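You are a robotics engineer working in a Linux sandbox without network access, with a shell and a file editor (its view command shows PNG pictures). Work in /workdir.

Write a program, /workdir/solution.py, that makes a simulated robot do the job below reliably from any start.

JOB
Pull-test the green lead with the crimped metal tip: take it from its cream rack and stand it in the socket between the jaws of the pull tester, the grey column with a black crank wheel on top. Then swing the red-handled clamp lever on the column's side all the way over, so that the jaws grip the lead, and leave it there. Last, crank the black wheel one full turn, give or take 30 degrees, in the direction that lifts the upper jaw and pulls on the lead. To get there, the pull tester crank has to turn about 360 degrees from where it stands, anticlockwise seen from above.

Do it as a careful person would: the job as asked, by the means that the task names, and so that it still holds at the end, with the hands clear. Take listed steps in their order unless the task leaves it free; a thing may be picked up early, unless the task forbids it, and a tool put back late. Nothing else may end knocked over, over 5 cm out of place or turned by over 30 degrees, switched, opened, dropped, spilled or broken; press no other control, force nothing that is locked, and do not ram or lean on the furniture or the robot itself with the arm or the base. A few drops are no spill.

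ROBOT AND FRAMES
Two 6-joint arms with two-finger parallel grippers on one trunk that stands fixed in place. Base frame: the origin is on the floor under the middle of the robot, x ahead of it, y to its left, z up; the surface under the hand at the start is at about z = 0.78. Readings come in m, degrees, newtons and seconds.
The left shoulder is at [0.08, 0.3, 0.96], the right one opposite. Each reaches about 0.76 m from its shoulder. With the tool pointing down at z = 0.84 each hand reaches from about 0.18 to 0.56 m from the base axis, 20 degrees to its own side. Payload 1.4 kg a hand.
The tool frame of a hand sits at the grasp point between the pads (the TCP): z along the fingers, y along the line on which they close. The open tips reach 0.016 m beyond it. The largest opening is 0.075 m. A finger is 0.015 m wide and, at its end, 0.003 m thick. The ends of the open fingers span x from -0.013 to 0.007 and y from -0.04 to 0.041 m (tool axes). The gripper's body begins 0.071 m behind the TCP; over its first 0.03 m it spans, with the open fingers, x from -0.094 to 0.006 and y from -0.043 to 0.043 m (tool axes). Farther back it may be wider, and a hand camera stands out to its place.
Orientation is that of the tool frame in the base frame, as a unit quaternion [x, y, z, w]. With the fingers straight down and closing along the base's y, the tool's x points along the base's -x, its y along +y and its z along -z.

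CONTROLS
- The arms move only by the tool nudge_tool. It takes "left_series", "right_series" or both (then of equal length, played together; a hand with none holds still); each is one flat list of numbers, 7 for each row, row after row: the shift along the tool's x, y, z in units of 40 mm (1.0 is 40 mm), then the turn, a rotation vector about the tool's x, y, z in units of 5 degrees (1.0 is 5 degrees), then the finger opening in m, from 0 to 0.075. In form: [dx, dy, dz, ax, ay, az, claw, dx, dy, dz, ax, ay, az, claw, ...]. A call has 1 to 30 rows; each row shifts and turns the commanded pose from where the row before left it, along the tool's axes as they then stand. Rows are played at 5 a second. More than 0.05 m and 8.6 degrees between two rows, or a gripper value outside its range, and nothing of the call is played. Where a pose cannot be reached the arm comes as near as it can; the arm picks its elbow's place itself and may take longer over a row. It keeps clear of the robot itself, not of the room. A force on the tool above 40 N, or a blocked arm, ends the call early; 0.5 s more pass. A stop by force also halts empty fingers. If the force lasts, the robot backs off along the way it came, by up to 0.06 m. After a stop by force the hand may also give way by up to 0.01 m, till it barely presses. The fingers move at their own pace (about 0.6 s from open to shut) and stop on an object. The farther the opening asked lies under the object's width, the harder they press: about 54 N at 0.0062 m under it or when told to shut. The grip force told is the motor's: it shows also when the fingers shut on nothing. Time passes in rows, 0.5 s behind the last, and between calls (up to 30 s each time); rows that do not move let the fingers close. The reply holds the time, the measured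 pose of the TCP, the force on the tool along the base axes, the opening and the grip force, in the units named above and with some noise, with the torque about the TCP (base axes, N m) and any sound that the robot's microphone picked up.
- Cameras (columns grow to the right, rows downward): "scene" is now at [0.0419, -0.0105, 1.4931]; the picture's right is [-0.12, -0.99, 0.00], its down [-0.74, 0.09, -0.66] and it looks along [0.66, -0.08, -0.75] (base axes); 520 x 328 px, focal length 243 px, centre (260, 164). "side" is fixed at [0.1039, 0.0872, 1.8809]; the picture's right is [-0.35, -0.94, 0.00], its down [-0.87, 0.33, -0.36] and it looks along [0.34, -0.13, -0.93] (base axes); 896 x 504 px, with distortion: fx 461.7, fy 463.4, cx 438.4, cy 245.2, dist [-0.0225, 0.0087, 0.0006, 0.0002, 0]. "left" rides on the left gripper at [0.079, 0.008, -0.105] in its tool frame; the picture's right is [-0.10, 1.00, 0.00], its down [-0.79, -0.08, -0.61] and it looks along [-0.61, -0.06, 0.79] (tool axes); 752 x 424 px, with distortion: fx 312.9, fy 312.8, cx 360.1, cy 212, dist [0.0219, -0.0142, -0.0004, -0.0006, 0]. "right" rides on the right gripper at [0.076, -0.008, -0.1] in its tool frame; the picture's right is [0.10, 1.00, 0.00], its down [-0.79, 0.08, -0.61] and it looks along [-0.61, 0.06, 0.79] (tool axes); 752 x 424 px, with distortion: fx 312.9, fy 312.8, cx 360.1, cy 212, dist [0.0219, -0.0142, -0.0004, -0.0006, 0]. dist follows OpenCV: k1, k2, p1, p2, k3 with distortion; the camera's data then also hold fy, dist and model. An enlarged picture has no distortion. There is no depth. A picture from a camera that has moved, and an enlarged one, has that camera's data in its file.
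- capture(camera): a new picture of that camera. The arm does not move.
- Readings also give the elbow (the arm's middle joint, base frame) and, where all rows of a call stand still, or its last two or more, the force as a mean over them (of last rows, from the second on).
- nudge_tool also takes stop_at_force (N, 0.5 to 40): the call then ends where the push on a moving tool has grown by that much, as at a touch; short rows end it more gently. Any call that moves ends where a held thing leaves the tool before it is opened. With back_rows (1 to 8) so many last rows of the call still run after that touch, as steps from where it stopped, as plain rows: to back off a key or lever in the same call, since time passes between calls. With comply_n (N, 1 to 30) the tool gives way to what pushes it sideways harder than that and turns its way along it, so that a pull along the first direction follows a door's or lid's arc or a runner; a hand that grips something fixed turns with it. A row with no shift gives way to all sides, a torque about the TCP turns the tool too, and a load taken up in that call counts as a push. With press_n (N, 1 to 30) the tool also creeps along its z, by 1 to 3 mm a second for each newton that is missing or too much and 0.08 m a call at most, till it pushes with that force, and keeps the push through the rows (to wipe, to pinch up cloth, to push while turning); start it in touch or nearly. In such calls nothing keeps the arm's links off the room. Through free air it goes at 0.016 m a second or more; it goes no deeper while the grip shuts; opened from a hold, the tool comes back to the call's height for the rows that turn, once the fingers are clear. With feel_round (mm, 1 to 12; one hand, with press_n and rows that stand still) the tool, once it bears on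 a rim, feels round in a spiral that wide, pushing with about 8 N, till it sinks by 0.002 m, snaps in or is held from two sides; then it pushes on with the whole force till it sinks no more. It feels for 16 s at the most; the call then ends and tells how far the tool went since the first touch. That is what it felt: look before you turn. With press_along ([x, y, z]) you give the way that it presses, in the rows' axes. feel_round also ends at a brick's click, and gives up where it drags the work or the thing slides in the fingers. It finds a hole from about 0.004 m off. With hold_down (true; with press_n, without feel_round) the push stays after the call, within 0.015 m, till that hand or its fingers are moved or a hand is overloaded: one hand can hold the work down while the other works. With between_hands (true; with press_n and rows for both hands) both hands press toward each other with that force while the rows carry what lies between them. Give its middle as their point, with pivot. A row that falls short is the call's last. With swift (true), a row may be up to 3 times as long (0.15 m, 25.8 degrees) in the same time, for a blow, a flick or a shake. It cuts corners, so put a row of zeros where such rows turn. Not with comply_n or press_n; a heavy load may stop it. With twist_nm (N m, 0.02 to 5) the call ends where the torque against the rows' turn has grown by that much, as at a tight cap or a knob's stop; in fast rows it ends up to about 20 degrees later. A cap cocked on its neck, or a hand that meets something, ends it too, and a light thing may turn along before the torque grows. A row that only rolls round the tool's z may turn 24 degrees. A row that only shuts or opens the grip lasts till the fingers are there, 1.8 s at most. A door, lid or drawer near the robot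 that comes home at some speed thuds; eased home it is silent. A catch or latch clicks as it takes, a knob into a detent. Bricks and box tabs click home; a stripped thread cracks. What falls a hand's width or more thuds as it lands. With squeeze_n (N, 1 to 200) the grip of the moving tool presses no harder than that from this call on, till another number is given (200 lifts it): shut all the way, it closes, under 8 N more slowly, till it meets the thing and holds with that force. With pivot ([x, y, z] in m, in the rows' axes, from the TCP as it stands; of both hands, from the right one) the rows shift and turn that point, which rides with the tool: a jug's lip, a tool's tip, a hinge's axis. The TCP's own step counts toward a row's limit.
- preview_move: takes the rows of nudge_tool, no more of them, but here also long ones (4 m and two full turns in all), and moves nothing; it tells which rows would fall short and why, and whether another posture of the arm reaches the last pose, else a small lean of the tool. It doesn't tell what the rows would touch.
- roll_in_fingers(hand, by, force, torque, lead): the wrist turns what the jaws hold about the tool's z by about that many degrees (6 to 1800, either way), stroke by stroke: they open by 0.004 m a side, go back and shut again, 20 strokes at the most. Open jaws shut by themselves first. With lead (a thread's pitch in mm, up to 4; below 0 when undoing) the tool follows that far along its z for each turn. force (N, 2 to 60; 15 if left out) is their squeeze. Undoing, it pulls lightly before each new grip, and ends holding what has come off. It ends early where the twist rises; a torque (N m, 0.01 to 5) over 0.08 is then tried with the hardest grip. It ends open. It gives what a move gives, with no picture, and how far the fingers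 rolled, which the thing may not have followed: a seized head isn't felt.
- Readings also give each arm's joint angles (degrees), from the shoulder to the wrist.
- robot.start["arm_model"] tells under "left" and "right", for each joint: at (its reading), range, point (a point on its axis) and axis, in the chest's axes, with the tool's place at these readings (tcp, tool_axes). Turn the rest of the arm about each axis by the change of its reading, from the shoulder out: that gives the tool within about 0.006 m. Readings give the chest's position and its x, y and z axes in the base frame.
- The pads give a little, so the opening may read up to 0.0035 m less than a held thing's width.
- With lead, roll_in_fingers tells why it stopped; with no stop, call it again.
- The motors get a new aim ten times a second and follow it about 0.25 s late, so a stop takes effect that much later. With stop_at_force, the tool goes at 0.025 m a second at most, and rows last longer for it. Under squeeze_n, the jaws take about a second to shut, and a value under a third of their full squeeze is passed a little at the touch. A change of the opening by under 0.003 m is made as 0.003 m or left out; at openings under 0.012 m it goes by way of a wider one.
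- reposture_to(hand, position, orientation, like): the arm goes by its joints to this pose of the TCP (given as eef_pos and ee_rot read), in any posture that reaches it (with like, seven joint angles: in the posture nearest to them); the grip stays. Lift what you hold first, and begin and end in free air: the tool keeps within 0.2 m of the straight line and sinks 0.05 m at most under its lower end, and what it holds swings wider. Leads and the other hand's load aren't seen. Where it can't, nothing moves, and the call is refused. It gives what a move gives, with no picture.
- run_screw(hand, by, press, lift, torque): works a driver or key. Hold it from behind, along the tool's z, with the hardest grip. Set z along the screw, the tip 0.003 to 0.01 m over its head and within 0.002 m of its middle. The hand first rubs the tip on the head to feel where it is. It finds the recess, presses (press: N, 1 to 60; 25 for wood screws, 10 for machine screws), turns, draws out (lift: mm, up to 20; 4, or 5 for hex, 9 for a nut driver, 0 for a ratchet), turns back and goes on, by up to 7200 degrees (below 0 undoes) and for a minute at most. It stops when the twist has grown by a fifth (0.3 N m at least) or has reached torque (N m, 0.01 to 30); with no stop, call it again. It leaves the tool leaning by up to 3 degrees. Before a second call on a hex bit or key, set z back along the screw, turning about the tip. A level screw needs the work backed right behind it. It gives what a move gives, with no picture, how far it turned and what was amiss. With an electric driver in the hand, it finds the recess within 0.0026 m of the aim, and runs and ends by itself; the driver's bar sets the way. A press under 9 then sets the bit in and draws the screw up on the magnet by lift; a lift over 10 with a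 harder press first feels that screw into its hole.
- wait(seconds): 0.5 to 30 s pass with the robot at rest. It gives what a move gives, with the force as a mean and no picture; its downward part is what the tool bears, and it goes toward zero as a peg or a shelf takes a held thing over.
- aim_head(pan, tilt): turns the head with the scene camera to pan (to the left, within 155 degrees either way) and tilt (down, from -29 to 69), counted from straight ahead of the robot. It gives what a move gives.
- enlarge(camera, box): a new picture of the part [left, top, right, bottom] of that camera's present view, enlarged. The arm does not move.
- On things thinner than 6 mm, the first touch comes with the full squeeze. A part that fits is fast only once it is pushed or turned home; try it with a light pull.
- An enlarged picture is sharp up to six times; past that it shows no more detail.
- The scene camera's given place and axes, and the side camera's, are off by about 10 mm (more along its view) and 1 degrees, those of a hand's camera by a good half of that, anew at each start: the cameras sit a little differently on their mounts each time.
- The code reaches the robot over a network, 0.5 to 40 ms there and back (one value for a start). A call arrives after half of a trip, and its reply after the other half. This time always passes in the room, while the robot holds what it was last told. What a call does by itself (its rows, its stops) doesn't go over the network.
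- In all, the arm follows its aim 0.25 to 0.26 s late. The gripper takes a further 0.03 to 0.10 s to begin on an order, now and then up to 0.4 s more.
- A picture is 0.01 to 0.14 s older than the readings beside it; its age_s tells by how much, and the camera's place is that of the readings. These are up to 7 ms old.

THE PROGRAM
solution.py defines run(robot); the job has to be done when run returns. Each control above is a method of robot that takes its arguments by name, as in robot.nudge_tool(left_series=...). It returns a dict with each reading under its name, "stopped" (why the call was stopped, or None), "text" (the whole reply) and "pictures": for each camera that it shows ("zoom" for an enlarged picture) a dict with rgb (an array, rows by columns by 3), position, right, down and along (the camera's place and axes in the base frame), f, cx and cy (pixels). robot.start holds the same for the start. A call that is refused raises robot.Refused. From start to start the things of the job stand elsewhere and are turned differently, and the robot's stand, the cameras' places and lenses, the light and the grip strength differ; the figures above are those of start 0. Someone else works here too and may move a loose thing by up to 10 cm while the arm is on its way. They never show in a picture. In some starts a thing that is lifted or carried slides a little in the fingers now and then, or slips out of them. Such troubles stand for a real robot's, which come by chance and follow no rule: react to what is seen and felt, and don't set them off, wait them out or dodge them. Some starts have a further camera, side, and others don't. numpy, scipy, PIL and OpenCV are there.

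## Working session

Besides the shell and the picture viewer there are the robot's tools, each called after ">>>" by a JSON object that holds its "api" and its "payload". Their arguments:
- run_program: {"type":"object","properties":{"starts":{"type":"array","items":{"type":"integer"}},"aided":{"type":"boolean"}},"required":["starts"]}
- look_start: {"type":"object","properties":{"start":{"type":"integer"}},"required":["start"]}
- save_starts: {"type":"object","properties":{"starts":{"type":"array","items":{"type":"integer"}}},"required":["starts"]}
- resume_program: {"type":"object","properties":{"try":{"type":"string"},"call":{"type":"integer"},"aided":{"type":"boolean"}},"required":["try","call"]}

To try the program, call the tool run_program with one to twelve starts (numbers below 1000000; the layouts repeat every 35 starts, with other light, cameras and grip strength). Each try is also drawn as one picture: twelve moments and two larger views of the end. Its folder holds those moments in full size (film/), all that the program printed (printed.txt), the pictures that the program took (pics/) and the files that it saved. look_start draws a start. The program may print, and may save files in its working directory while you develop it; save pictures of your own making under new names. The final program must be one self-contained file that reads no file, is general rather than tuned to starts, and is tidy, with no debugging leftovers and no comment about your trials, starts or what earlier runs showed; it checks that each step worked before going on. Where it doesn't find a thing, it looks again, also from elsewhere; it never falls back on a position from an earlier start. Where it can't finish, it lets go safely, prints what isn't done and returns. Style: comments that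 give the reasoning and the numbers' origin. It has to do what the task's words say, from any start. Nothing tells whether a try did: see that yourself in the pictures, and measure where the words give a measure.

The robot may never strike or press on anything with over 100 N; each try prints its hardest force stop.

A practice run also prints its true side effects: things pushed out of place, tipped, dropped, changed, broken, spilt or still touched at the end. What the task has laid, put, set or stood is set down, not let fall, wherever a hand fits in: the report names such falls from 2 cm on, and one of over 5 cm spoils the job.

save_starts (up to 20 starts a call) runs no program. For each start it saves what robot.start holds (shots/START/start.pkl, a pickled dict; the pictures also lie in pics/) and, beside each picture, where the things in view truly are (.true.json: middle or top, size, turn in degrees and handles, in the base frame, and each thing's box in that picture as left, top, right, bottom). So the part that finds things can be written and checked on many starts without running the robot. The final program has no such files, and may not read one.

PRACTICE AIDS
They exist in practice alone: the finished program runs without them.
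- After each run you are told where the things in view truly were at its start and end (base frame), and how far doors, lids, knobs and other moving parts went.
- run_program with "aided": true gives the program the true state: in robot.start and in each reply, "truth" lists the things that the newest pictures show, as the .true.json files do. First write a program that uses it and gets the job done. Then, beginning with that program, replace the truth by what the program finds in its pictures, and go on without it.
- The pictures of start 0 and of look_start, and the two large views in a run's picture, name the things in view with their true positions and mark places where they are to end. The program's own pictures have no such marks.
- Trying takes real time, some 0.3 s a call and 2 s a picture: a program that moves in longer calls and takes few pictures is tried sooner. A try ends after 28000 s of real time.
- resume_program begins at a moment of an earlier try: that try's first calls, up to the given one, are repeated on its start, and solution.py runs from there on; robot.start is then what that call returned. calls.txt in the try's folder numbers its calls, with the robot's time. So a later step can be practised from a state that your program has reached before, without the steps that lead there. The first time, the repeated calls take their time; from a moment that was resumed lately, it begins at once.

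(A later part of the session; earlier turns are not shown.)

>>> {"api": "run_program", "payload": {"starts": [714510,293076,850841,411312,912098,791979,965215,848666,747906,608018,33389,963884]}}

```text
start 714510: the program ran to its end; ended at 353 s after 235 calls; force stops 0; side effects: none; picture: runs/029_start714510/film.png
truly, at the start (base frame, m): crimped lead middle [0.369, -0.04, 0.847], turned -180.0 degrees; pull tester lead socket top [0.51, 0.02, 0.8], turned -90.0 degrees; pull tester clamp lever middle [0.541, 0.106, 0.91], turned to 0.0 degrees (shut 0.0, open 70.0); pull tester crank middle [0.605, 0.015, 1.032], turned to -0.0 degrees (shut 0.0, open 360.0); parts bin middle [0.33, -0.33, 0.802], turned -90.0 degrees; terminal reel middle [0.33, 0.22, 0.791], turned -1.0 degrees; bare lead middle [0.33, 0.42, 0.847], turned 0.0 degrees; crimped lead middle [0.369, -0.16, 0.847], turned 180.0 degrees; crimping machine start button middle [0.471, 0.349, 0.843], slid to -0.0 (shut 0.0, open 0.004); crimped lead middle [0.369, -0.12, 0.847], turned 180.0 degrees; pull tester zero button middle [0.471, -0.195, 0.843], slid to -0.0 (shut 0.0, open 0.004); bare lead middle [0.33, 0.5, 0.847], turned 0.0 degrees; lead rack middle [0.33, 0.5, 0.804], turned -90.0 degrees; sleeved lead middle [0.33, -0.52, 0.847], turned 0.0 degrees; crimped lead middle [0.369, -0.08, 0.847], turned 180.0 degrees; pull tester power switch middle [0.468, -0.137, 0.84], turned to -0.0 degrees (shut 0.0, open 90.0)
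truly, at the end (base frame, m): crimped lead middle [0.509, 0.018, 0.863], turned 180.0 degrees; pull tester lead socket top [0.51, 0.02, 0.8], turned -90.0 degrees; pull tester clamp lever middle [0.513, 0.074, 0.91], turned to 70.0 degrees (shut 0.0, open 70.0); pull tester crank middle [0.605, 0.015, 1.032], turned to 362.5 degrees (shut 0.0, open 360.0); parts bin middle [0.33, -0.33, 0.802], turned -90.0 degrees; crimped lead middle [0.369, -0.16, 0.847], turned 180.0 degrees; bare lead middle [0.33, 0.42, 0.847], turned 0.0 degrees; crimped lead middle [0.369, -0.12, 0.847], turned 180.0 degrees; terminal reel middle [0.33, 0.22, 0.791], turned -1.0 degrees; pull tester zero button middle [0.471, -0.195, 0.843], slid to -0.0 (shut 0.0, open 0.004); crimping machine start button middle [0.471, 0.349, 0.843], slid to -0.0 (shut 0.0, open 0.004); bare lead middle [0.33, 0.5, 0.847], turned 0.0 degrees; crimped lead middle [0.369, -0.08, 0.847], turned 180.0 degrees; pull tester power switch middle [0.468, -0.137, 0.84], turned to -0.0 degrees (shut 0.0, open 90.0); sleeved lead middle [0.33, -0.52, 0.847], turned 0.0 degrees; lead rack middle [0.369, -0.08, 0.804], turned 90.0 degrees
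truly, parts that move: pull tester clamp lever turns from 0 (shut) to 70 (open) degrees: 0 at the start, 0 to 70 on the way, 70 at the end; pull tester crank turns from 0 (shut) to 360 (open) degrees: -0 at the start, -0 to 362.6 on the way, 362.5 at the end; crimping machine start button slides from 0 (shut) to 4 (open) mm: -0 at the start, -0 to -0 on the way, -0 at the end; pull tester zero button slides from 0 (shut) to 4 (open) mm: -0 at the start, -0 to -0 on the way, -0 at the end; pull tester power switch turns from 0 (shut) to 90 (open) degrees: -0 at the start, -0 to -0 on the way, -0 at the end; pull tester upper jaw slides from 0 (shut) to 18 (open) mm: 0 at the start, 0 to 14.4 on the way, 14.4 at the end; pull tester lead nut slides from 0 (shut) to 40 (open) mm: -0 at the start, -0 to 10.1 on the way, 10.1 at the end; pull tester pulling head slides from 0 (shut) to 42 (open) mm: 0 at the start, 0 to 2.2 on the way, 1.8 at the end
Done: the lead is clamped in the tester, and the crank has made one turn.

start 293076: the program ran to its end; ended at 349 s after 235 calls; force stops 0; side effects: none; picture: runs/029_start293076/film.png
truly, at the start (base frame, m): crimped lead middle [0.33, 0.011, 0.847], turned -180.0 degrees; pull tester lead socket top [0.51, 0.02, 0.8], turned -90.0 degrees; pull tester clamp lever middle [0.541, 0.106, 0.91], turned to 0.0 degrees (shut 0.0, open 70.0); pull tester crank middle [0.605, 0.015, 1.032], turned to -0.0 degrees (shut 0.0, open 360.0); parts bin middle [0.33, -0.33, 0.802], turned -90.0 degrees; terminal reel middle [0.33, 0.22, 0.791], turned -1.0 degrees; bare lead middle [0.33, 0.42, 0.847], turned 0.0 degrees; crimping machine start button middle [0.471, 0.349, 0.843], slid to -0.0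 (shut 0.0, open 0.004); crimped lead middle [0.33, -0.109, 0.847], turned 180.0 degrees; pull tester zero button middle [0.471, -0.195, 0.843], slid to -0.0 (shut 0.0, open 0.004); bare lead middle [0.33, 0.5, 0.847], turned 0.0 degrees; lead rack middle [0.33, 0.5, 0.804], turned -90.0 degrees; sleeved lead middle [0.33, -0.52, 0.847], turned 0.0 degrees; pull tester power switch middle [0.468, -0.137, 0.84], turned to -0.0 degrees (shut 0.0, open 90.0); crimped lead middle [0.33, -0.069, 0.847], turned 180.0 degrees; bare lead middle [0.33, 0.54, 0.847], turned 0.0 degrees
truly, at the end (base frame, m): crimped lead middle [0.511, 0.018, 0.863], turned 180.0 degrees; pull tester lead socket top [0.51, 0.02, 0.8], turned -90.0 degrees; pull tester clamp lever middle [0.513, 0.074, 0.91], turned to 70.0 degrees (shut 0.0, open 70.0); pull tester crank middle [0.605, 0.015, 1.032], turned to 364.6 degrees (shut 0.0, open 360.0); parts bin middle [0.33, -0.33, 0.802], turned -90.0 degrees; bare lead middle [0.33, 0.42, 0.847], turned 0.0 degrees; terminal reel middle [0.33, 0.22, 0.791], turned -1.0 degrees; pull tester zero button middle [0.471, -0.195, 0.843], slid to -0.0 (shut 0.0, open 0.004); crimped lead middle [0.33, -0.109, 0.847], turned 180.0 degrees; crimping machine start button middle [0.471, 0.349, 0.843], slid to -0.0 (shut 0.0, open 0.004); pull tester power switch middle [0.468, -0.137, 0.84], turned to -0.0 degrees (shut 0.0, open 90.0); crimped lead middle [0.33, -0.069, 0.847], turned 180.0 degrees; sleeved lead middle [0.33, -0.52, 0.847], turned 0.0 degrees; lead rack middle [0.33, 0.5, 0.804], turned -90.0 degrees; bare lead middle [0.33, 0.54, 0.847], turned 0.0 degrees; crimped lead middle [0.33, 0.051, 0.847], turned 180.0 degrees
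truly, parts that move: pull tester clamp lever turns from 0 (shut) to 70 (open) degrees: 0 at the start, 0 to 70 on the way, 70 at the end; pull tester crank turns from 0 (shut) to 360 (open) degrees: -0 at the start, -0 to 364.7 on the way, 364.6 at the end; crimping machine start button slides from 0 (shut) to 4 (open) mm: -0 at the start, -0 to -0 on the way, -0 at the end; pull tester zero button slides from 0 (shut) to 4 (open) mm: -0 at the start, -0 to -0 on the way, -0 at the end; pull tester power switch turns from 0 (shut) to 90 (open) degrees: -0 at the start, -0 to -0 on the way, -0 at the end; pull tester upper jaw slides from 0 (shut) to 18 (open) mm: 0 at the start, 0 to 14.4 on the way, 14.4 at the end; pull tester lead nut slides from 0 (shut) to 40 (open) mm: -0 at the start, -0 to 10.1 on the way, 10.1 at the end; pull tester pulling head slides from 0 (shut) to 42 (open) mm: 0 at the start, 0 to 2.2 on the way, 1.8 at the end
Done: the lead is clamped in the tester, and the crank has made one turn.

start 850841: the simulator could not run this start; take another

start 411312: the program ran to its end; ended at 345 s after 226 calls; force stops 0; side effects: none; picture: runs/029_start411312/film.png
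truly, at the start (base frame, m): pull tester lead socket top [0.56, 0.07, 0.8], turned -90.0 degrees; pull tester clamp lever middle [0.591, 0.156, 0.91], turned to 0.0 degrees (shut 0.0, open 70.0); pull tester crank middle [0.655, 0.065, 1.032], turned to -0.0 degrees (shut 0.0, open 360.0); parts bin middle [0.38, -0.28, 0.802], turned -90.0 degrees; terminal reel middle [0.38, 0.27, 0.791], turned -1.0 degrees; sleeved lead middle [0.38, -0.47, 0.847], turned 0.0 degrees; bare lead middle [0.38, 0.47, 0.847], turned 0.0 degrees; pull tester zero button middle [0.521, -0.145, 0.843], slid to -0.0 (shut 0.0, open 0.004); crimped lead middle [0.338, -0.11, 0.847], turned 180.0 degrees; crimping machine power switch middle [0.518, 0.457, 0.84], turned to -0.0 degrees (shut 0.0, open 90.0); sleeved lead middle [0.38, -0.51, 0.847], turned 0.0 degrees; pull tester power switch middle [0.518, -0.087, 0.84], turned to -0.0 degrees (shut 0.0, open 90.0); sleeved lead middle [0.38, -0.55, 0.847], turned 0.0 degrees; bare lead middle [0.38, 0.55, 0.847], turned 0.0 degrees; lead rack middle [0.38, -0.55, 0.804], turned -90.0 degrees; pull tester upper jaw middle [0.561, 0.092, 0.907], slid to 0.0 (shut 0.0, open 0.018)
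truly, at the end (base frame, m): crimped lead middle [0.562, 0.068, 0.863], turned -180.0 degrees; pull tester lead socket top [0.56, 0.07, 0.8], turned -90.0 degrees; pull tester clamp lever middle [0.563, 0.124, 0.91], turned to 70.0 degrees (shut 0.0, open 70.0); pull tester crank middle [0.654, 0.065, 1.032], turned to 350.8 degrees (shut 0.0, open 360.0); parts bin middle [0.38, -0.28, 0.802], turned -90.0 degrees; terminal reel middle [0.38, 0.27, 0.791], turned -1.0 degrees; bare lead middle [0.38, 0.47, 0.847], turned 0.0 degrees; crimped lead middle [0.338, -0.11, 0.847], turned -180.0 degrees; pull tester zero button middle [0.521, -0.145, 0.843], slid to -0.0 (shut 0.0, open 0.004); crimping machine power switch middle [0.518, 0.457, 0.84], turned to -0.0 degrees (shut 0.0, open 90.0); sleeved lead middle [0.38, -0.47, 0.847], turned 0.0 degrees; crimped lead middle [0.338, -0.07, 0.847], turned -180.0 degrees; bare lead middle [0.38, 0.55, 0.847], turned 0.0 degrees; pull tester power switch middle [0.518, -0.087, 0.84], turned to -0.0 degrees (shut 0.0, open 90.0); sleeved lead middle [0.38, -0.51, 0.847], turned 0.0 degrees; lead rack middle [0.38, 0.55, 0.804], turned -90.0 degrees
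truly, parts that move: pull tester clamp lever turns from 0 (shut) to 70 (open) degrees: 0 at the start, 0 to 70 on the way, 70 at the end; pull tester crank turns from 0 (shut) to 360 (open) degrees: -0 at the start, -0 to 350.9 on the way, 350.8 at the end; pull tester zero button slides from 0 (shut) to 4 (open) mm: -0 at the start, -0 to -0 on the way, -0 at the end; crimping machine power switch turns from 0 (shut) to 90 (open) degrees: -0 at the start, -0 to -0 on the way, -0 at the end; pull tester power switch turns from 0 (shut) to 90 (open) degrees: -0 at the start, -0 to -0 on the way, -0 at the end; pull tester upper jaw slides from 0 (shut) to 18 (open) mm: 0 at the start, 0 to 14.4 on the way, 14.4 at the end; pull tester lead nut slides from 0 (shut) to 40 (open) mm: -0 at the start, -0 to 9.7 on the way, 9.7 at the end; pull tester pulling head slides from 0 (shut) to 42 (open) mm: 0 at the start, 0 to 2.1 on the way, 1.5 at the end
Done: the lead is clamped in the tester, and the crank has made one turn.

start 912098: the program ran to its end; ended at 368 s after 243 calls; force stops 0; side effects: none; picture: runs/029_start912098/film.png
truly, at the start (base frame, m): pull tester lead socket top [0.51, 0.02, 0.8], turned -90.0 degrees; pull tester clamp lever middle [0.541, 0.106, 0.91], turned to 0.0 degrees (shut 0.0, open 70.0); pull tester crank middle [0.605, 0.015, 1.032], turned to -0.0 degrees (shut 0.0, open 360.0); parts bin middle [0.33, -0.33, 0.802], turned -90.0 degrees; terminal reel middle [0.33, 0.22, 0.791], turned -1.0 degrees; bare lead middle [0.33, 0.42, 0.847], turned 0.0 degrees; crimping machine start button middle [0.471, 0.349, 0.843], slid to -0.0 (shut 0.0, open 0.004); crimped lead middle [0.33, -0.119, 0.847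], turned 180.0 degrees; crimping machine power switch middle [0.468, 0.407, 0.84], turned to -0.0 degrees (shut 0.0, open 90.0); pull tester zero button middle [0.471, -0.195, 0.843], slid to -0.0 (shut 0.0, open 0.004); bare lead middle [0.33, 0.5, 0.847], turned 0.0 degrees; lead rack middle [0.33, 0.5, 0.804], turned -90.0 degrees; crimped lead middle [0.33, -0.079, 0.847], turned 180.0 degrees; sleeved lead middle [0.33, -0.52, 0.847], turned 0.0 degrees; pull tester power switch middle [0.468, -0.137, 0.84], turned to -0.0 degrees (shut 0.0, open 90.0); bare lead middle [0.33, 0.54, 0.847], turned 0.0 degrees
truly, at the end (base frame, m): crimped lead middle [0.511, 0.018, 0.863], turned 180.0 degrees; pull tester lead socket top [0.51, 0.02, 0.8], turned -90.0 degrees; pull tester clamp lever middle [0.513, 0.074, 0.91], turned to 70.0 degrees (shut 0.0, open 70.0); pull tester crank middle [0.605, 0.015, 1.032], turned to 364.8 degrees (shut 0.0, open 360.0); parts bin middle [0.33, -0.33, 0.802], turned -90.0 degrees; bare lead middle [0.33, 0.42, 0.847], turned 0.0 degrees; crimped lead middle [0.33, -0.119, 0.847], turned -180.0 degrees; terminal reel middle [0.33, 0.22, 0.791], turned -1.0 degrees; pull tester zero button middle [0.471, -0.195, 0.843], slid to -0.0 (shut 0.0, open 0.004); crimping machine power switch middle [0.468, 0.407, 0.84], turned to -0.0 degrees (shut 0.0, open 90.0); bare lead middle [0.33, 0.5, 0.847], turned 0.0 degrees; crimped lead middle [0.33, -0.079, 0.847], turned -180.0 degrees; sleeved lead middle [0.33, -0.52, 0.847], turned 0.0 degrees; pull tester power switch middle [0.468, -0.137, 0.84], turned to -0.0 degrees (shut 0.0, open 90.0); lead rack middle [0.33, 0.5, 0.804], turned -90.0 degrees; bare lead middle [0.33,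 0.54, 0.847], turned 0.0 degrees
truly, parts that move: pull tester clamp lever turns from 0 (shut) to 70 (open) degrees: 0 at the start, 0 to 70 on the way, 70 at the end; pull tester crank turns from 0 (shut) to 360 (open) degrees: -0 at the start, -0 to 364.9 on the way, 364.8 at the end; crimping machine start button slides from 0 (shut) to 4 (open) mm: -0 at the start, -0 to -0 on the way, -0 at the end; crimping machine power switch turns from 0 (shut) to 90 (open) degrees: -0 at the start, -0 to -0 on the way, -0 at the end; pull tester zero button slides from 0 (shut) to 4 (open) mm: -0 at the start, -0 to -0 on the way, -0 at the end; pull tester power switch turns from 0 (shut) to 90 (open) degrees: -0 at the start, -0 to -0 on the way, -0 at the end; pull tester upper jaw slides from 0 (shut) to 18 (open) mm: 0 at the start, 0 to 14.4 on the way, 14.4 at the end; pull tester lead nut slides from 0 (shut) to 40 (open) mm: -0 at the start, -0 to 10.1 on the way, 10.1 at the end
Done: the lead is clamped in the tester, and the crank has made one turn.

start 791979: the program ran to its end; ended at 348 s after 228 calls; force stops 0; side effects: none; picture: runs/029_start791979/film.png
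truly, at the start (base frame, m): crimped lead middle [0.33, 0.06, 0.847], turned -180.0 degrees; pull tester lead socket top [0.51, 0.02, 0.8], turned -90.0 degrees; pull tester clamp lever middle [0.541, 0.106, 0.91], turned to 0.0 degrees (shut 0.0, open 70.0); pull tester crank middle [0.605, 0.015, 1.032], turned to -0.0 degrees (shut 0.0, open 360.0); parts bin middle [0.33, -0.33, 0.802], turned -90.0 degrees; terminal reel middle [0.33, 0.22, 0.791], turned -1.0 degrees; bare lead middle [0.33, 0.42, 0.847], turned 0.0 degrees; crimping machine start button middle [0.471, 0.349, 0.843], slid to -0.0 (shut 0.0, open 0.004); pull tester zero button middle [0.471, -0.195, 0.843], slid to -0.0 (shut 0.0, open 0.004); bare lead middle [0.33, 0.5, 0.847], turned 0.0 degrees; crimped lead middle [0.33, 0.1, 0.847], turned 180.0 degrees; lead rack middle [0.33, 0.5, 0.804], turned -90.0 degrees; sleeved lead middle [0.33, -0.52, 0.847], turned 0.0 degrees; pull tester power switch middle [0.468, -0.137, 0.84], turned to -0.0 degrees (shut 0.0, open 90.0); bare lead middle [0.33, 0.54, 0.847], turned 0.0 degrees; crimped lead middle [0.33, -0.06, 0.847], turned 180.0 degrees
truly, at the end (base frame, m): crimped lead middle [0.512, 0.018, 0.863], turned -180.0 degrees; pull tester lead socket top [0.51, 0.02, 0.8], turned -90.0 degrees; pull tester clamp lever middle [0.513, 0.074, 0.91], turned to 70.0 degrees (shut 0.0, open 70.0); pull tester crank middle [0.605, 0.015, 1.032], turned to 361.7 degrees (shut 0.0, open 360.0); parts bin middle [0.33, -0.33, 0.802], turned -90.0 degrees; bare lead middle [0.33, 0.42, 0.847], turned 0.0 degrees; terminal reel middle [0.33, 0.22, 0.791], turned -1.0 degrees; crimped lead middle [0.33, 0.1, 0.847], turned -180.0 degrees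; pull tester zero button middle [0.471, -0.195, 0.843], slid to -0.0 (shut 0.0, open 0.004); sleeved lead middle [0.33, -0.52, 0.847], turned 0.0 degrees; bare lead middle [0.33, 0.5, 0.847], turned 0.0 degrees; pull tester power switch middle [0.468, -0.137, 0.84], turned to -0.0 degrees (shut 0.0, open 90.0); lead rack middle [0.33, 0.5, 0.804], turned -90.0 degrees; crimped lead middle [0.33, -0.06, 0.847], turned -180.0 degrees; sleeved lead middle [0.33, -0.56, 0.847], turned 0.0 degrees; bare lead middle [0.33, 0.54, 0.847], turned 0.0 degrees
truly, parts that move: pull tester clamp lever turns from 0 (shut) to 70 (open) degrees: 0 at the start, 0 to 70 on the way, 70 at the end; pull tester crank turns from 0 (shut) to 360 (open) degrees: -0 at the start, -0 to 361.7 on the way, 361.7 at the end; crimping machine start button slides from 0 (shut) to 4 (open) mm: -0 at the start, -0 to -0 on the way, -0 at the end; pull tester zero button slides from 0 (shut) to 4 (open) mm: -0 at the start, -0 to -0 on the way, -0 at the end; pull tester power switch turns from 0 (shut) to 90 (open) degrees: -0 at the start, -0 to -0 on the way, -0 at the end; pull tester upper jaw slides from 0 (shut) to 18 (open) mm: 0 at the start, 0 to 14.4 on the way, 14.4 at the end; pull tester lead nut slides from 0 (shut) to 40 (open) mm: -0 at the start, -0 to 10 on the way, 10 at the end; pull tester pulling head slides from 0 (shut) to 42 (open) mm: 0 at the start, 0 to 2.2 on the way, 1.8 at the end
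Done: the lead is clamped in the tester, and the crank has made one turn.

start 965215: the program ran to its end; ended at 349 s after 232 calls; force stops 0; side effects: none; picture: runs/029_start965215/film.png
truly, at the start (base frame, m): crimped lead middle [0.369, -0.04, 0.847], turned -180.0 degrees; pull tester lead socket top [0.51, 0.02, 0.8], turned -90.0 degrees; pull tester clamp lever middle [0.541, 0.106, 0.91], turned to 0.0 degrees (shut 0.0, open 70.0); pull tester crank middle [0.605, 0.015, 1.032], turned to -0.0 degrees (shut 0.0, open 360.0); parts bin middle [0.33, -0.33, 0.802], turned -90.0 degrees; terminal reel middle [0.33, 0.22, 0.791], turned -1.0 degrees; bare lead middle [0.33, 0.42, 0.847], turned 0.0 degrees; crimped lead middle [0.369, -0.16, 0.847], turned 180.0 degrees; crimping machine start button middle [0.471, 0.349, 0.843], slid to -0.0 (shut 0.0, open 0.004); crimped lead middle [0.369, -0.12, 0.847], turned 180.0 degrees; pull tester zero button middle [0.471, -0.195, 0.843], slid to -0.0 (shut 0.0, open 0.004); bare lead middle [0.33, 0.5, 0.847], turned 0.0 degrees; lead rack middle [0.33, 0.5, 0.804], turned -90.0 degrees; sleeved lead middle [0.33, -0.52, 0.847], turned 0.0 degrees; crimped lead middle [0.369, -0.08, 0.847], turned 180.0 degrees; pull tester power switch middle [0.468, -0.137, 0.84], turned to -0.0 degrees (shut 0.0, open 90.0)
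truly, at the end (base frame, m): crimped lead middle [0.511, 0.018, 0.863], turned -180.0 degrees; pull tester lead socket top [0.51, 0.02, 0.8], turned -90.0 degrees; pull tester clamp lever middle [0.513, 0.074, 0.91], turned to 70.0 degrees (shut 0.0, open 70.0); pull tester crank middle [0.605, 0.015, 1.032], turned to 357.7 degrees (shut 0.0, open 360.0); parts bin middle [0.33, -0.33, 0.802], turned -90.0 degrees; crimped lead middle [0.369, -0.16, 0.847], turned 180.0 degrees; crimped lead middle [0.369, -0.12, 0.847], turned 180.0 degrees; terminal reel middle [0.33, 0.22, 0.791], turned -1.0 degrees; pull tester zero button middle [0.471, -0.195, 0.843], slid to -0.0 (shut 0.0, open 0.004); crimping machine start button middle [0.471, 0.349, 0.843], slid to -0.0 (shut 0.0, open 0.004); crimped lead middle [0.369, -0.08, 0.847], turned 180.0 degrees; pull tester power switch middle [0.468, -0.137, 0.84], turned to -0.0 degrees (shut 0.0, open 90.0); lead rack middle [0.33, 0.5, 0.804], turned -90.0 degrees; sleeved lead middle [0.33, -0.52, 0.847], turned 0.0 degrees; lead rack middle [0.369, -0.08, 0.804], turned 90.0 degrees; bare lead middle [0.33, 0.54, 0.847], turned 0.0 degrees
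truly, parts that move: pull tester clamp lever turns from 0 (shut) to 70 (open) degrees: 0 at the start, 0 to 70 on the way, 70 at the end; pull tester crank turns from 0 (shut) to 360 (open) degrees: -0 at the start, -0 to 357.8 on the way, 357.7 at the end; crimping machine start button slides from 0 (shut) to 4 (open) mm: -0 at the start, -0 to -0 on the way, -0 at the end; pull tester zero button slides from 0 (shut) to 4 (open) mm: -0 at the start, -0 to -0 on the way, -0 at the end; pull tester power switch turns from 0 (shut) to 90 (open) degrees: -0 at the start, -0 to -0 on the way, -0 at the end; pull tester upper jaw slides from 0 (shut) to 18 (open) mm: 0 at the start, 0 to 14.4 on the way, 14.4 at the end; pull tester lead nut slides from 0 (shut) to 40 (open) mm: -0 at the start, -0 to 9.9 on the way, 9.9 at the end; pull tester pulling head slides from 0 (shut) to 42 (open) mm: 0 at the start, 0 to 2.2 on the way, 1.6 at the end
Done: the lead is clamped in the tester, and the crank has made one turn.

start 848666: the program ran to its end; ended at 354 s after 234 calls; force stops 0; side effects: none; picture: runs/029_start848666/film.png
truly, at the start (base frame, m): crimped lead middle [0.33, 0.011, 0.847], turned -180.0 degrees; pull tester lead socket top [0.51, 0.02, 0.8], turned -90.0 degrees; pull tester clamp lever middle [0.541, 0.106, 0.91], turned to 0.0 degrees (shut 0.0, open 70.0); pull tester crank middle [0.605, 0.015, 1.032], turned to -0.0 degrees (shut 0.0, open 360.0); parts bin middle [0.33, -0.33, 0.802], turned -90.0 degrees; terminal reel middle [0.33, 0.22, 0.791], turned -1.0 degrees; bare lead middle [0.33, 0.42, 0.847], turned 0.0 degrees; crimping machine start button middle [0.471, 0.349, 0.843], slid to -0.0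 (shut 0.0, open 0.004); crimped lead middle [0.33, -0.109, 0.847], turned 180.0 degrees; pull tester zero button middle [0.471, -0.195, 0.843], slid to -0.0 (shut 0.0, open 0.004); bare lead middle [0.33, 0.5, 0.847], turned 0.0 degrees; lead rack middle [0.33, 0.5, 0.804], turned -90.0 degrees; sleeved lead middle [0.33, -0.52, 0.847], turned 0.0 degrees; pull tester power switch middle [0.468, -0.137, 0.84], turned to -0.0 degrees (shut 0.0, open 90.0); crimped lead middle [0.33, -0.069, 0.847], turned 180.0 degrees; bare lead middle [0.33, 0.54, 0.847], turned 0.0 degrees
truly, at the end (base frame, m): crimped lead middle [0.511, 0.018, 0.863], turned 180.0 degrees; pull tester lead socket top [0.51, 0.02, 0.8], turned -90.0 degrees; pull tester clamp lever middle [0.513, 0.074, 0.91], turned to 70.0 degrees (shut 0.0, open 70.0); pull tester crank middle [0.606, 0.015, 1.032], turned to 367.4 degrees (shut 0.0, open 360.0); parts bin middle [0.33, -0.33, 0.802], turned -90.0 degrees; bare lead middle [0.33, 0.42, 0.847], turned 0.0 degrees; terminal reel middle [0.33, 0.22, 0.791], turned -1.0 degrees; pull tester zero button middle [0.471, -0.195, 0.843], slid to -0.0 (shut 0.0, open 0.004); sleeved lead middle [0.33, -0.52, 0.847], turned 0.0 degrees; crimping machine power switch middle [0.468, 0.407, 0.84], turned to -0.0 degrees (shut 0.0, open 90.0); crimped lead middle [0.33, -0.109, 0.847], turned 180.0 degrees; pull tester power switch middle [0.468, -0.137, 0.84], turned to -0.0 degrees (shut 0.0, open 90.0); crimped lead middle [0.33, 0.051, 0.847], turned 180.0 degrees; bare lead middle [0.33, 0.5, 0.847], turned 0.0 degrees; sleeved lead middle [0.33, -0.56, 0.847], turned 0.0 degrees; crimped lead middle [0.33, -0.069, 0.847], turned 180.0 degrees
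truly, parts that move: pull tester clamp lever turns from 0 (shut) to 70 (open) degrees: 0 at the start, 0 to 70 on the way, 70 at the end; pull tester crank turns from 0 (shut) to 360 (open) degrees: -0 at the start, -0 to 367.5 on the way, 367.4 at the end; crimping machine start button slides from 0 (shut) to 4 (open) mm: -0 at the start, -0 to -0 on the way, -0 at the end; pull tester zero button slides from 0 (shut) to 4 (open) mm: -0 at the start, -0 to -0 on the way, -0 at the end; pull tester power switch turns from 0 (shut) to 90 (open) degrees: -0 at the start, -0 to -0 on the way, -0 at the end; pull tester upper jaw slides from 0 (shut) to 18 (open) mm: 0 at the start, 0 to 14.4 on the way, 14.4 at the end; pull tester lead nut slides from 0 (shut) to 40 (open) mm: -0 at the start, -0 to 10.2 on the way, 10.2 at the end; pull tester pulling head slides from 0 (shut) to 42 (open) mm: 0 at the start, 0 to 2.2 on the way, 1.7 at the end
Done: the lead is clamped in the tester, and the crank has made one turn.

start 747906: the program ran to its end; ended at 393 s after 245 calls; force stops 0; side effects: none; picture: runs/029_start747906/film.png
truly, at the start (base frame, m): crimped lead middle [0.38, 0.06, 0.847], turned -180.0 degrees; pull tester lead socket top [0.56, 0.02, 0.8], turned -90.0 degrees; pull tester clamp lever middle [0.591, 0.106, 0.91], turned to 0.0 degrees (shut 0.0, open 70.0); pull tester crank middle [0.655, 0.015, 1.032], turned to -0.0 degrees (shut 0.0, open 360.0); parts bin middle [0.38, -0.33, 0.802], turned -90.0 degrees; terminal reel middle [0.38, 0.22, 0.791], turned -1.0 degrees; bare lead middle [0.38, 0.42, 0.847], turned 0.0 degrees; crimping machine start button middle [0.521, 0.349, 0.843], slid to -0.0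 (shut 0.0, open 0.004); pull tester zero button middle [0.521, -0.195, 0.843], slid to -0.0 (shut 0.0, open 0.004); bare lead middle [0.38, 0.5, 0.847], turned 0.0 degrees; pull tester power switch middle [0.518, -0.137, 0.84], turned to -0.0 degrees (shut 0.0, open 90.0); crimped lead middle [0.38, 0.1, 0.847], turned 180.0 degrees; lead rack middle [0.38, 0.5, 0.804], turned -90.0 degrees; bare lead middle [0.38, 0.54, 0.847], turned 0.0 degrees; crimped lead middle [0.38, -0.06, 0.847], turned 180.0 degrees; bare lead middle [0.38, 0.58, 0.847], turned 0.0 degrees
truly, at the end (base frame, m): crimped lead middle [0.557, 0.018, 0.863], turned 180.0 degrees; pull tester lead socket top [0.56, 0.02, 0.8], turned -90.0 degrees; pull tester clamp lever middle [0.563, 0.074, 0.91], turned to 70.0 degrees (shut 0.0, open 70.0); pull tester crank middle [0.655, 0.015, 1.032], turned to 358.4 degrees (shut 0.0, open 360.0); parts bin middle [0.38, -0.33, 0.802], turned -90.0 degrees; terminal reel middle [0.38, 0.22, 0.791], turned -1.0 degrees; crimping machine power switch middle [0.518, 0.407, 0.84], turned to -0.0 degrees (shut 0.0, open 90.0); pull tester zero button middle [0.521, -0.195, 0.843], slid to -0.0 (shut 0.0, open 0.004); bare lead middle [0.38, 0.5, 0.847], turned 0.0 degrees; pull tester power switch middle [0.518, -0.137, 0.84], turned to -0.0 degrees (shut 0.0, open 90.0); crimped lead middle [0.38, 0.1, 0.847], turned -180.0 degrees; lead rack middle [0.38, 0.5, 0.804], turned -90.0 degrees; crimped lead middle [0.38, -0.06, 0.847], turned -180.0 degrees; sleeved lead middle [0.38, -0.52, 0.847], turned 0.0 degrees; bare lead middle [0.38, 0.54, 0.847], turned 0.0 degrees; crimped lead middle [0.38, -0.02, 0.847], turned -180.0 degrees
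truly, parts that move: pull tester clamp lever turns from 0 (shut) to 70 (open) degrees: 0 at the start, 0 to 70 on the way, 70 at the end; pull tester crank turns from 0 (shut) to 360 (open) degrees: -0 at the start, -0 to 358.5 on the way, 358.4 at the end; crimping machine start button slides from 0 (shut) to 4 (open) mm: -0 at the start, -0 to -0 on the way, -0 at the end; pull tester zero button slides from 0 (shut) to 4 (open) mm: -0 at the start, -0 to -0 on the way, -0 at the end; pull tester power switch turns from 0 (shut) to 90 (open) degrees: -0 at the start, -0 to -0 on the way, -0 at the end; pull tester upper jaw slides from 0 (shut) to 18 (open) mm: 0 at the start, 0 to 14.4 on the way, 14.4 at the end; pull tester lead nut slides from 0 (shut) to 40 (open) mm: -0 at the start, -0 to 10 on the way, 10 at the end; pull tester pulling head slides from 0 (shut) to 42 (open) mm: 0 at the start, 0 to 2.1 on the way, 1.4 at the end
Done: the lead is clamped in the tester, and the crank has made one turn.

start 608018: the simulator could not run this start; take another

start 33389: the program ran to its end; ended at 345 s after 223 calls; force stops 0; side effects: none; picture: runs/029_start33389/film.png
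truly, at the start (base frame, m): crimped lead middle [0.33, 0.06, 0.847], turned -180.0 degrees; pull tester lead socket top [0.51, 0.02, 0.8], turned -90.0 degrees; pull tester clamp lever middle [0.541, 0.106, 0.91], turned to 0.0 degrees (shut 0.0, open 70.0); pull tester crank middle [0.605, 0.015, 1.032], turned to -0.0 degrees (shut 0.0, open 360.0); parts bin middle [0.33, -0.33, 0.802], turned -90.0 degrees; terminal reel middle [0.33, 0.22, 0.791], turned -1.0 degrees; bare lead middle [0.33, 0.42, 0.847], turned 0.0 degrees; crimping machine start button middle [0.471, 0.349, 0.843], slid to -0.0 (shut 0.0, open 0.004); pull tester zero button middle [0.471, -0.195, 0.843], slid to -0.0 (shut 0.0, open 0.004); bare lead middle [0.33, 0.5, 0.847], turned 0.0 degrees; crimped lead middle [0.33, 0.1, 0.847], turned 180.0 degrees; lead rack middle [0.33, 0.5, 0.804], turned -90.0 degrees; sleeved lead middle [0.33, -0.52, 0.847], turned 0.0 degrees; pull tester power switch middle [0.468, -0.137, 0.84], turned to -0.0 degrees (shut 0.0, open 90.0); bare lead middle [0.33, 0.54, 0.847], turned 0.0 degrees; crimped lead middle [0.33, -0.06, 0.847], turned 180.0 degrees
truly, at the end (base frame, m): crimped lead middle [0.507, 0.018, 0.862], turned 180.0 degrees; pull tester lead socket top [0.51, 0.02, 0.8], turned -90.0 degrees; pull tester clamp lever middle [0.513, 0.074, 0.91], turned to 70.0 degrees (shut 0.0, open 70.0); pull tester crank middle [0.605, 0.015, 1.032], turned to 358.9 degrees (shut 0.0, open 360.0); parts bin middle [0.33, -0.33, 0.802], turned -90.0 degrees; terminal reel middle [0.33, 0.22, 0.791], turned -1.0 degrees; crimped lead middle [0.33, 0.1, 0.847], turned -180.0 degrees; pull tester zero button middle [0.471, -0.195, 0.843],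 slid to -0.0 (shut 0.0, open 0.004); bare lead middle [0.33, 0.5, 0.847], turned 0.0 degrees; sleeved lead middle [0.33, -0.52, 0.847], turned 0.0 degrees; pull tester power switch middle [0.468, -0.137, 0.84], turned to -0.0 degrees (shut 0.0, open 90.0); lead rack middle [0.33, 0.5, 0.804], turned -90.0 degrees; crimped lead middle [0.33, -0.06, 0.847], turned -180.0 degrees; bare lead middle [0.33, 0.54, 0.847], turned 0.0 degrees; sleeved lead middle [0.33, -0.56, 0.847], turned 0.0 degrees; crimped lead middle [0.33, 0.02, 0.847], turned -180.0 degrees
truly, parts that move: pull tester clamp lever turns from 0 (shut) to 70 (open) degrees: 0 at the start, 0 to 70 on the way, 70 at the end; pull tester crank turns from 0 (shut) to 360 (open) degrees: -0 at the start, -0 to 358.9 on the way, 358.9 at the end; crimping machine start button slides from 0 (shut) to 4 (open) mm: -0 at the start, -0 to -0 on the way, -0 at the end; pull tester zero button slides from 0 (shut) to 4 (open) mm: -0 at the start, -0 to -0 on the way, -0 at the end; pull tester power switch turns from 0 (shut) to 90 (open) degrees: -0 at the start, -0 to -0 on the way, -0 at the end; pull tester upper jaw slides from 0 (shut) to 18 (open) mm: 0 at the start, 0 to 14.4 on the way, 14.4 at the end; pull tester lead nut slides from 0 (shut) to 40 (open) mm: -0 at the start, -0 to 10 on the way, 10 at the end; pull tester pulling head slides from 0 (shut) to 42 (open) mm: 0 at the start, 0 to 2.2 on the way, 1.8 at the end
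Done: the lead is clamped in the tester, and the crank has made one turn.

start 963884: the program ran to its end; ended at 387 s after 252 calls; force stops 0; side effects: none; picture: runs/029_start963884/film.png
truly, at the start (base frame, m): crimped lead middle [0.43, -0.005, 0.847], turned -180.0 degrees; pull tester lead socket top [0.61, 0.02, 0.8], turned -90.0 degrees; pull tester clamp lever middle [0.641, 0.106, 0.91], turned to 0.0 degrees (shut 0.0, open 70.0); pull tester crank middle [0.705, 0.015, 1.032], turned to -0.0 degrees (shut 0.0, open 360.0); parts bin middle [0.43, -0.33, 0.802], turned -90.0 degrees; bare lead middle [0.43, 0.42, 0.847], turned 0.0 degrees; terminal reel middle [0.43, 0.22, 0.791], turned -1.0 degrees; crimped lead middle [0.43, -0.125, 0.847], turned 180.0 degrees; bare lead middle [0.43, 0.5, 0.847], turned 0.0 degrees; pull tester zero button middle [0.571, -0.195, 0.843], slid to -0.0 (shut 0.0, open 0.004); lead rack middle [0.43, 0.5, 0.804], turned -90.0 degrees; crimped lead middle [0.43, -0.085, 0.847], turned 180.0 degrees; sleeved lead middle [0.43, -0.52, 0.847], turned 0.0 degrees; pull tester power switch middle [0.568, -0.137, 0.84], turned to -0.0 degrees (shut 0.0, open 90.0); bare lead middle [0.43, 0.54, 0.847], turned 0.0 degrees; crimped lead middle [0.43, -0.045, 0.847], turned 180.0 degrees
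truly, at the end (base frame, m): crimped lead middle [0.611, 0.018, 0.863], turned 180.0 degrees; pull tester lead socket top [0.61, 0.02, 0.8], turned -90.0 degrees; pull tester clamp lever middle [0.613, 0.074, 0.91], turned to 70.0 degrees (shut 0.0, open 70.0); pull tester crank middle [0.705, 0.015, 1.032], turned to 360.5 degrees (shut 0.0, open 360.0); parts bin middle [0.43, -0.33, 0.802], turned -90.0 degrees; crimped lead middle [0.43, -0.125, 0.847], turned -180.0 degrees; terminal reel middle [0.43, 0.22, 0.791], turned -1.0 degrees; pull tester zero button middle [0.571, -0.195, 0.843], slid to -0.0 (shut 0.0, open 0.004); bare lead middle [0.43, 0.5, 0.847], turned 0.0 degrees; crimped lead middle [0.43, -0.085, 0.847], turned -180.0 degrees; pull tester power switch middle [0.568, -0.137, 0.84], turned to -0.0 degrees (shut 0.0, open 90.0); lead rack middle [0.43, 0.5, 0.804], turned -90.0 degrees; bare lead middle [0.43, 0.54, 0.847], turned 0.0 degrees; sleeved lead middle [0.43, -0.52, 0.847], turned 0.0 degrees; crimped lead middle [0.43, -0.045, 0.847], turned -180.0 degrees; lead rack middle [0.43, -0.045, 0.804], turned 90.0 degrees
truly, parts that move: pull tester clamp lever turns from 0 (shut) to 70 (open) degrees: 0 at the start, 0 to 70 on the way, 70 at the end; pull tester crank turns from 0 (shut) to 360 (open) degrees: -0 at the start, -0 to 360.6 on the way, 360.5 at the end; pull tester zero button slides from 0 (shut) to 4 (open) mm: -0 at the start, -0 to -0 on the way, -0 at the end; pull tester power switch turns from 0 (shut) to 90 (open) degrees: -0 at the start, -0 to -0 on the way, -0 at the end; pull tester upper jaw slides from 0 (shut) to 18 (open) mm: 0 at the start, 0 to 14.4 on the way, 14.4 at the end; pull tester lead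 nut slides from 0 (shut) to 40 (open) mm: -0 at the start, -0 to 10 on the way, 10 at the end; pull tester pulling head slides from 0 (shut) to 42 (open) mm: 0 at the start, 0 to 1.6 on the way, 1.2 at the end; pull tester lower jaw slides from 0 (shut) to 18 (open) mm: 0 at the start, 0 to 14.2 on the way, 14.2 at the end
Done: the lead is clamped in the tester, and the crank has made one turn.
```

```bash
cd /workdir && python3 dev/stats.py 029 | cut -c1-190; grep -h "stands" runs/029_*/log.txt | awk '{print $0}' | grep -o "\] [01]\.[0-9]* .*" | tr '\n' ';'; echo; grep -H "!!" runs/029_*/log.txt | grep -v "heard: click *$" | cut -c1-200; for d in runs/029_*; do grep -c "head: crank" $d/log.txt; done | tr '\n' ' '
```

```text
33389 slide 0.8 look 0.21/19 cal 0.60 sv 0.49 0.59 0.49 tip [ 0.6  0.2 -9.7] foot [-1.3  0.5 54.6] rel 13.7 collar 93.5 93.3 push 23 F 26 (0, 1, 0, 0)
293076 slide 0.8 look 0.28/19 cal 0.61 sv 0.45 0.57 0.45 tip [ 0.8 -0.2 -8. ] foot [-1.9  0.5 56. ] rel 12.1 collar 98.2 0.51 push 13 F 16 (0, 0, 0, 0)
411312 slide 1.9 look 0.24/19 cal 0.58 sv 0.46 0.58 0.46 tip [ 0.  -0.4 -8.9] foot [-1.   1.6 54.2] rel 14.2 collar 99.1 0.72 push 24 F 30 (0, 0, 0, 0)
714510 slide 1.4 look 0.22/19 cal 0.61 sv 0.45 0.56 0.47 tip [ 0.2 -0.1 -8.3] foot [-2.4  0.5 53.3] rel 12.1 collar 96.5 95.2 push 12 F 14 (0, 0, 0, 0)
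747906 slide 1.0 look 0.25/20 cal 0.60 sv 0.46 0.56 0.47 0.47 tip [ 0.8  0.8 -9.2] foot [-1.5  1.9 52.5] rel 13.5 collar 94.6 94.2 push 21 F 27 (0, 1, 0, 0)
791979 slide 1.1 look 0.27/19 cal 0.61 sv 0.45 0.58 0.47 tip [ 1.   0.2 -8.7] foot [-1.9  1.7 54.4] rel 12.9 collar 99.9 0.59 push 19 F 28 (0, 0, 0, 0)
848666 slide 3.0 look 0.29/19 cal 0.64 sv 0.48 0.58 0.49 tip [ 0.3 -0.7 -7.3] foot [-2.4  0.5 55.2] rel 12.3 collar 98.8 0.54 push 13 F 16 (0, 0, 0, 0)
912098 slide 0.8 look 0.30/19 cal 0.62 sv 0.48 0.62 0.47 tip [ 0.3 -0.3 -8. ] foot [-1.5  0.7 55.6] rel 14.6 collar 98.4 0.5 push 21 F 26 (0, 0, 0, 0)
963884 slide 1.9 look 0.28/19 cal 0.62 sv 0.46 0.61 0.47 tip [ 0.3 -0.2 -8.5] foot [-2.7  0.7 54.4] rel 11.4 collar 98.6 1.0 push 12 F 18 (0, 1, 0, 0)
965215 slide 0.9 look 0.27/19 cal 0.59 sv 0.48 0.62 0.48 tip [ 0.6 -0.3 -7. ] foot [-2.  -0.3 56.9] rel 9.9 collar 98.9 0.6 push 13 F 15 (0, 0, 0, 0)
] 1.00 [ 0.3  5.2 98.2] ;] 0.51 None ;] 0.94 [ 0.4  4.9 93.5] ;] 0.93 [-0.2 -3.3 93.3] ;] 1.00 [ 0.1  5.8 99.1] ;] 0.72 None ;] 0.98 [-0.1 -1.5 96.5] ;] 0.67 [-0.2 -3.  95.2] ;] 0.96 [ 0.3  3.9 94.6] ;] 0.89 [-0.2 -2.9 94.2] ;] 1.00 [ 0.3  4.5 99.9] ;] 0.59 None ;] 0.98 [ 0.2  5.  98.8] ;] 0.54 None ;] 1.00 [ 0.4  5.7 98.4] ;] 0.50 None ;] 1.00 [ 0.   0.  98.6] ;] 1.00 None ;] 1.00 [ 0.1  0.8 98.9] ;] 0.60 None ;
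runs/029_start33389/log.txt:150 !! stopped in row 4 (left hand): the arm was blocked (hand on something o  
runs/029_start747906/log.txt:203 !! stopped in row 4 (left hand): the arm was blocked (hand on something o  
runs/029_start963884/log.txt:183 !! stopped in row 5 (left hand): the arm was blocked (hand on something o  
2 2 2 2 3 2 2 2 2 2 
```

```bash
cd /workdir && for s in 33389 747906 963884; do echo == $s; grep -B7 -A5 "!! st" runs/029_start$s/log.txt | cut -c1-125; done; echo; for d in runs/029_*; do awk -v d=$d '/ look /{ if ($4<0.26) print d, prev; } {prev=$0}' $d/log.txt >/dev/null; grep " look " $d/log.txt | awk -v d=$(basename $d) '$4<0.27{printf "%s #%d %s t%s %s; ", d, NR, $3, $1, $4}'; done; echo; grep -A12 "head: crank" runs/029_start747906/log.txt | grep -v "drive\|lower" | tail -22 | cut -c1-120
```

```text
== 33389
139 drive 73 7.34  F[-5.1 12.2  1.5] w18.6 e101
140 drive 74 10.48  F[-6.7 15.2  1. ] w18.7 e100
142 drive 75 13.65  F[-8.1 20.9  0.2] w18.7 e100
143 drive 76 16.74  F[-3.3 20.2  2.2] w18.9 e99
145 drive 77 19.24  F[-5.  22.6  1.5] w18.9 e99
147 drive 78 21.11  F[-6.1 25.6  2. ] w18.9 e98
148 drive 78 22.69  F[-4.4 25.9  2.1] w18.9 e98
150 !! stopped in row 4 (left hand): the arm was blocked (hand on something o  
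156 look left 0.30 [-0.4 -2.1 -1.8  0.9 -0.5 -0.2] 
156 lever 71 70.00 
160 go left True [472.1  28.3 977. ] [ 0.1 -0.2  0.4 -0.7  0.3  0.6]  F[-4.   3.6 -0.6] w36.5 e76
160 look left 0.31 [ 1.   1.1 -0.1  0.2 -0.1  0.4] 
160 stands [-0.2 -2.2 -0. ] [-0.2 -3.4 98.5] 0.93 [-0.2 -3.3 93.3] 
== 747906
190 go left True [ 685.1  -12.3 1077.7] [-0.4 -0.8 12.8 -0.8 -1.1  0.3]  F[-5.2  1.5 -0.7] w50.3 e32
191 stroke -50.00 -0.43 [ 0.1  0.7  0.2  4.   6.2 -2.4] 
194 drive -54.00 0  F[ 5.  -1.7  4.1] w17.7 e31
196 drive -53.00 3.46  F[ 0.2 -1.   2.9] w17.3 e32
198 drive -49.00 5.74  F[ 0.7 -3.9  2.9] w17.3 e32
200 drive -44.00 7.58  F[-5.4 -3.9 -0.1] w17.3 e31
201 drive -38.00 8.82  F[-8.7 -5.5  0.3] w17.3 e33
203 !! stopped in row 4 (left hand): the arm was blocked (hand on something o  
207 knob -42.00 None  F[-5.7  3.  -2.7] w49.6 e32
213 go left True [397.1 301.7 985.2] [-6.3 -4.9  1.4  0.4 -0.4  2.1]  F[-2.3 -0.9 -2.3] w49.6 e90
214 survey [568.7  12.1 800. ] 0.47 
214 head: crank (-41.00 45.00) lever 69.00 
221 go left True [ 566.2   61.3 1081. ] [ 0.4  2.7  2.6 -0.  -0.4  2.1]  F[-3.4  1.6 -1.1] w49.6 e76
== 963884
169 go left True [ 723.2  -17.2 1077.5] [ 0.3 -1.2 -7.9  0.4  1.1 -0.1]  F[-7.8  2.5 -0.8] w49.8 e32
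172 stroke -46.00 3.14 [-1.   0.2 11.8  9.6 15.5 -5.8] 
175 drive -47.00 0  F[-1.7  0.8  1.3] w17.9 e32
176 drive -46.00 3.31  F[-1.   0.9  0.1] w17.6 e33
178 drive -41.00 5.03  F[10.3 -7.5  3.8] w17.6 e31
180 drive -37.00 6.91  F[-3.2 -4.2  0.8] w17.6 e32
181 drive -32.00 8.53  F[-13.   -2.5  -0.6] w17.6 e32
183 !! stopped in row 5 (left hand): the arm was blocked (hand on something o  
187 knob -34.00 None  F[ 6.3 -2.9  1.6] w49.8 e33
189 go left True [ 729.3  -10.2 1077.4] [ 3.3  6.6 -6.2  0.2  0.9  2.3]  F[ 1.7 -1.1 -0.3] w49.8 e34
191 stroke -34.00 13.43 [-0.1 -1.2 -1.  10.6 18.3 -6.8] 
195 drive -37.00 0  F[-4.2  1.5 -0.8] w18.2 e34
196 drive -34.00 2.51  F[-1.7  0.5  0.1] w17.9 e34

029_start33389 #15 left t109 0.24; 029_start33389 #16 left t122 0.21; 029_start411312 #15 left t105 0.25; 029_start411312 #16 left t115 0.24; 029_start714510 #15 left t105 0.25; 029_start714510 #16 left t117 0.22; 029_start747906 #16 left t117 0.25; 
2 head: crank (-91.00 45.00) lever 0.00 
10 go left True [ 456.    33.8 1030. ] [-2.2  2.2  1.   0.   0.3 -0.3]  F[-3.4  3.5 -2.3] w24.1 e64
10 look left 0.35 [ 2.6 -8.7  1.3  0.5 -1.4  0.4] 
10 pitch 48 0 
14 go right True [ 397.4 -298.5  984.3] [ 1.2  0.1 -0.8  0.3  0.6  0.4]  F[ 3.5 -0.7  1.8] w75.1 e88
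18 go left True [397.1 301.7 985.2] [-0.9  0.1  0.3  0.1 -0.5  0.5]  F[-3.3 -0.9 -0.8] w24.1 e88
18 survey [378.8  13.1 780. ] 0.56 
25 go left True [346.7  12.6 966.6] [ 0.1  1.   1.1 -0.4  0.1 -0.3]  F[-2.6  4.  -2.1] w24.1 e81
25 look left 0.44 [-7.  -1.  -2.2 -0.7 -0.3  0.2] 
25 green 40.00 1.00 [ -0.   40.  106.1] 
28 go left True [377.3  55.5 936.9] [-0.7 -1.6 -0.6 -0.3  0.6  0.3]  F[ 1.7 -2.5  1. ] w24.1 e110
28 look left 0.49 [-2.8 -0.1  1.6  0.2  0.2 -0.1] 
28 green 40.00 1.00 [ -0.   40.  106.4] 
--
214 head: crank (-41.00 45.00) lever 69.00 
221 go left True [ 566.2   61.3 1081. ] [ 0.4  2.7  2.6 -0.  -0.4  2.1]  F[-3.4  1.6 -1.1] w49.6 e76
221 look left 0.37 [ 0.8  1.7  0.1 -0.   0.   0.2] 
226 go left True [ 690.1   -7.3 1077.6] [ 3.3  9.4  5.1  0.  -0.5  2. ]  F[-7.   3.2 -1.9] w49.6 e35
228 stroke -41.00 7.29 [-0.9 -2.5 -3.1  4.5  7.4 -3.4] 
247 knob 7.00 (3.00 46.00)  F[-0.9  0.7  0.2] w50.3 e32
--
390 head: crank (267.00 45.00) lever 69.00 
```

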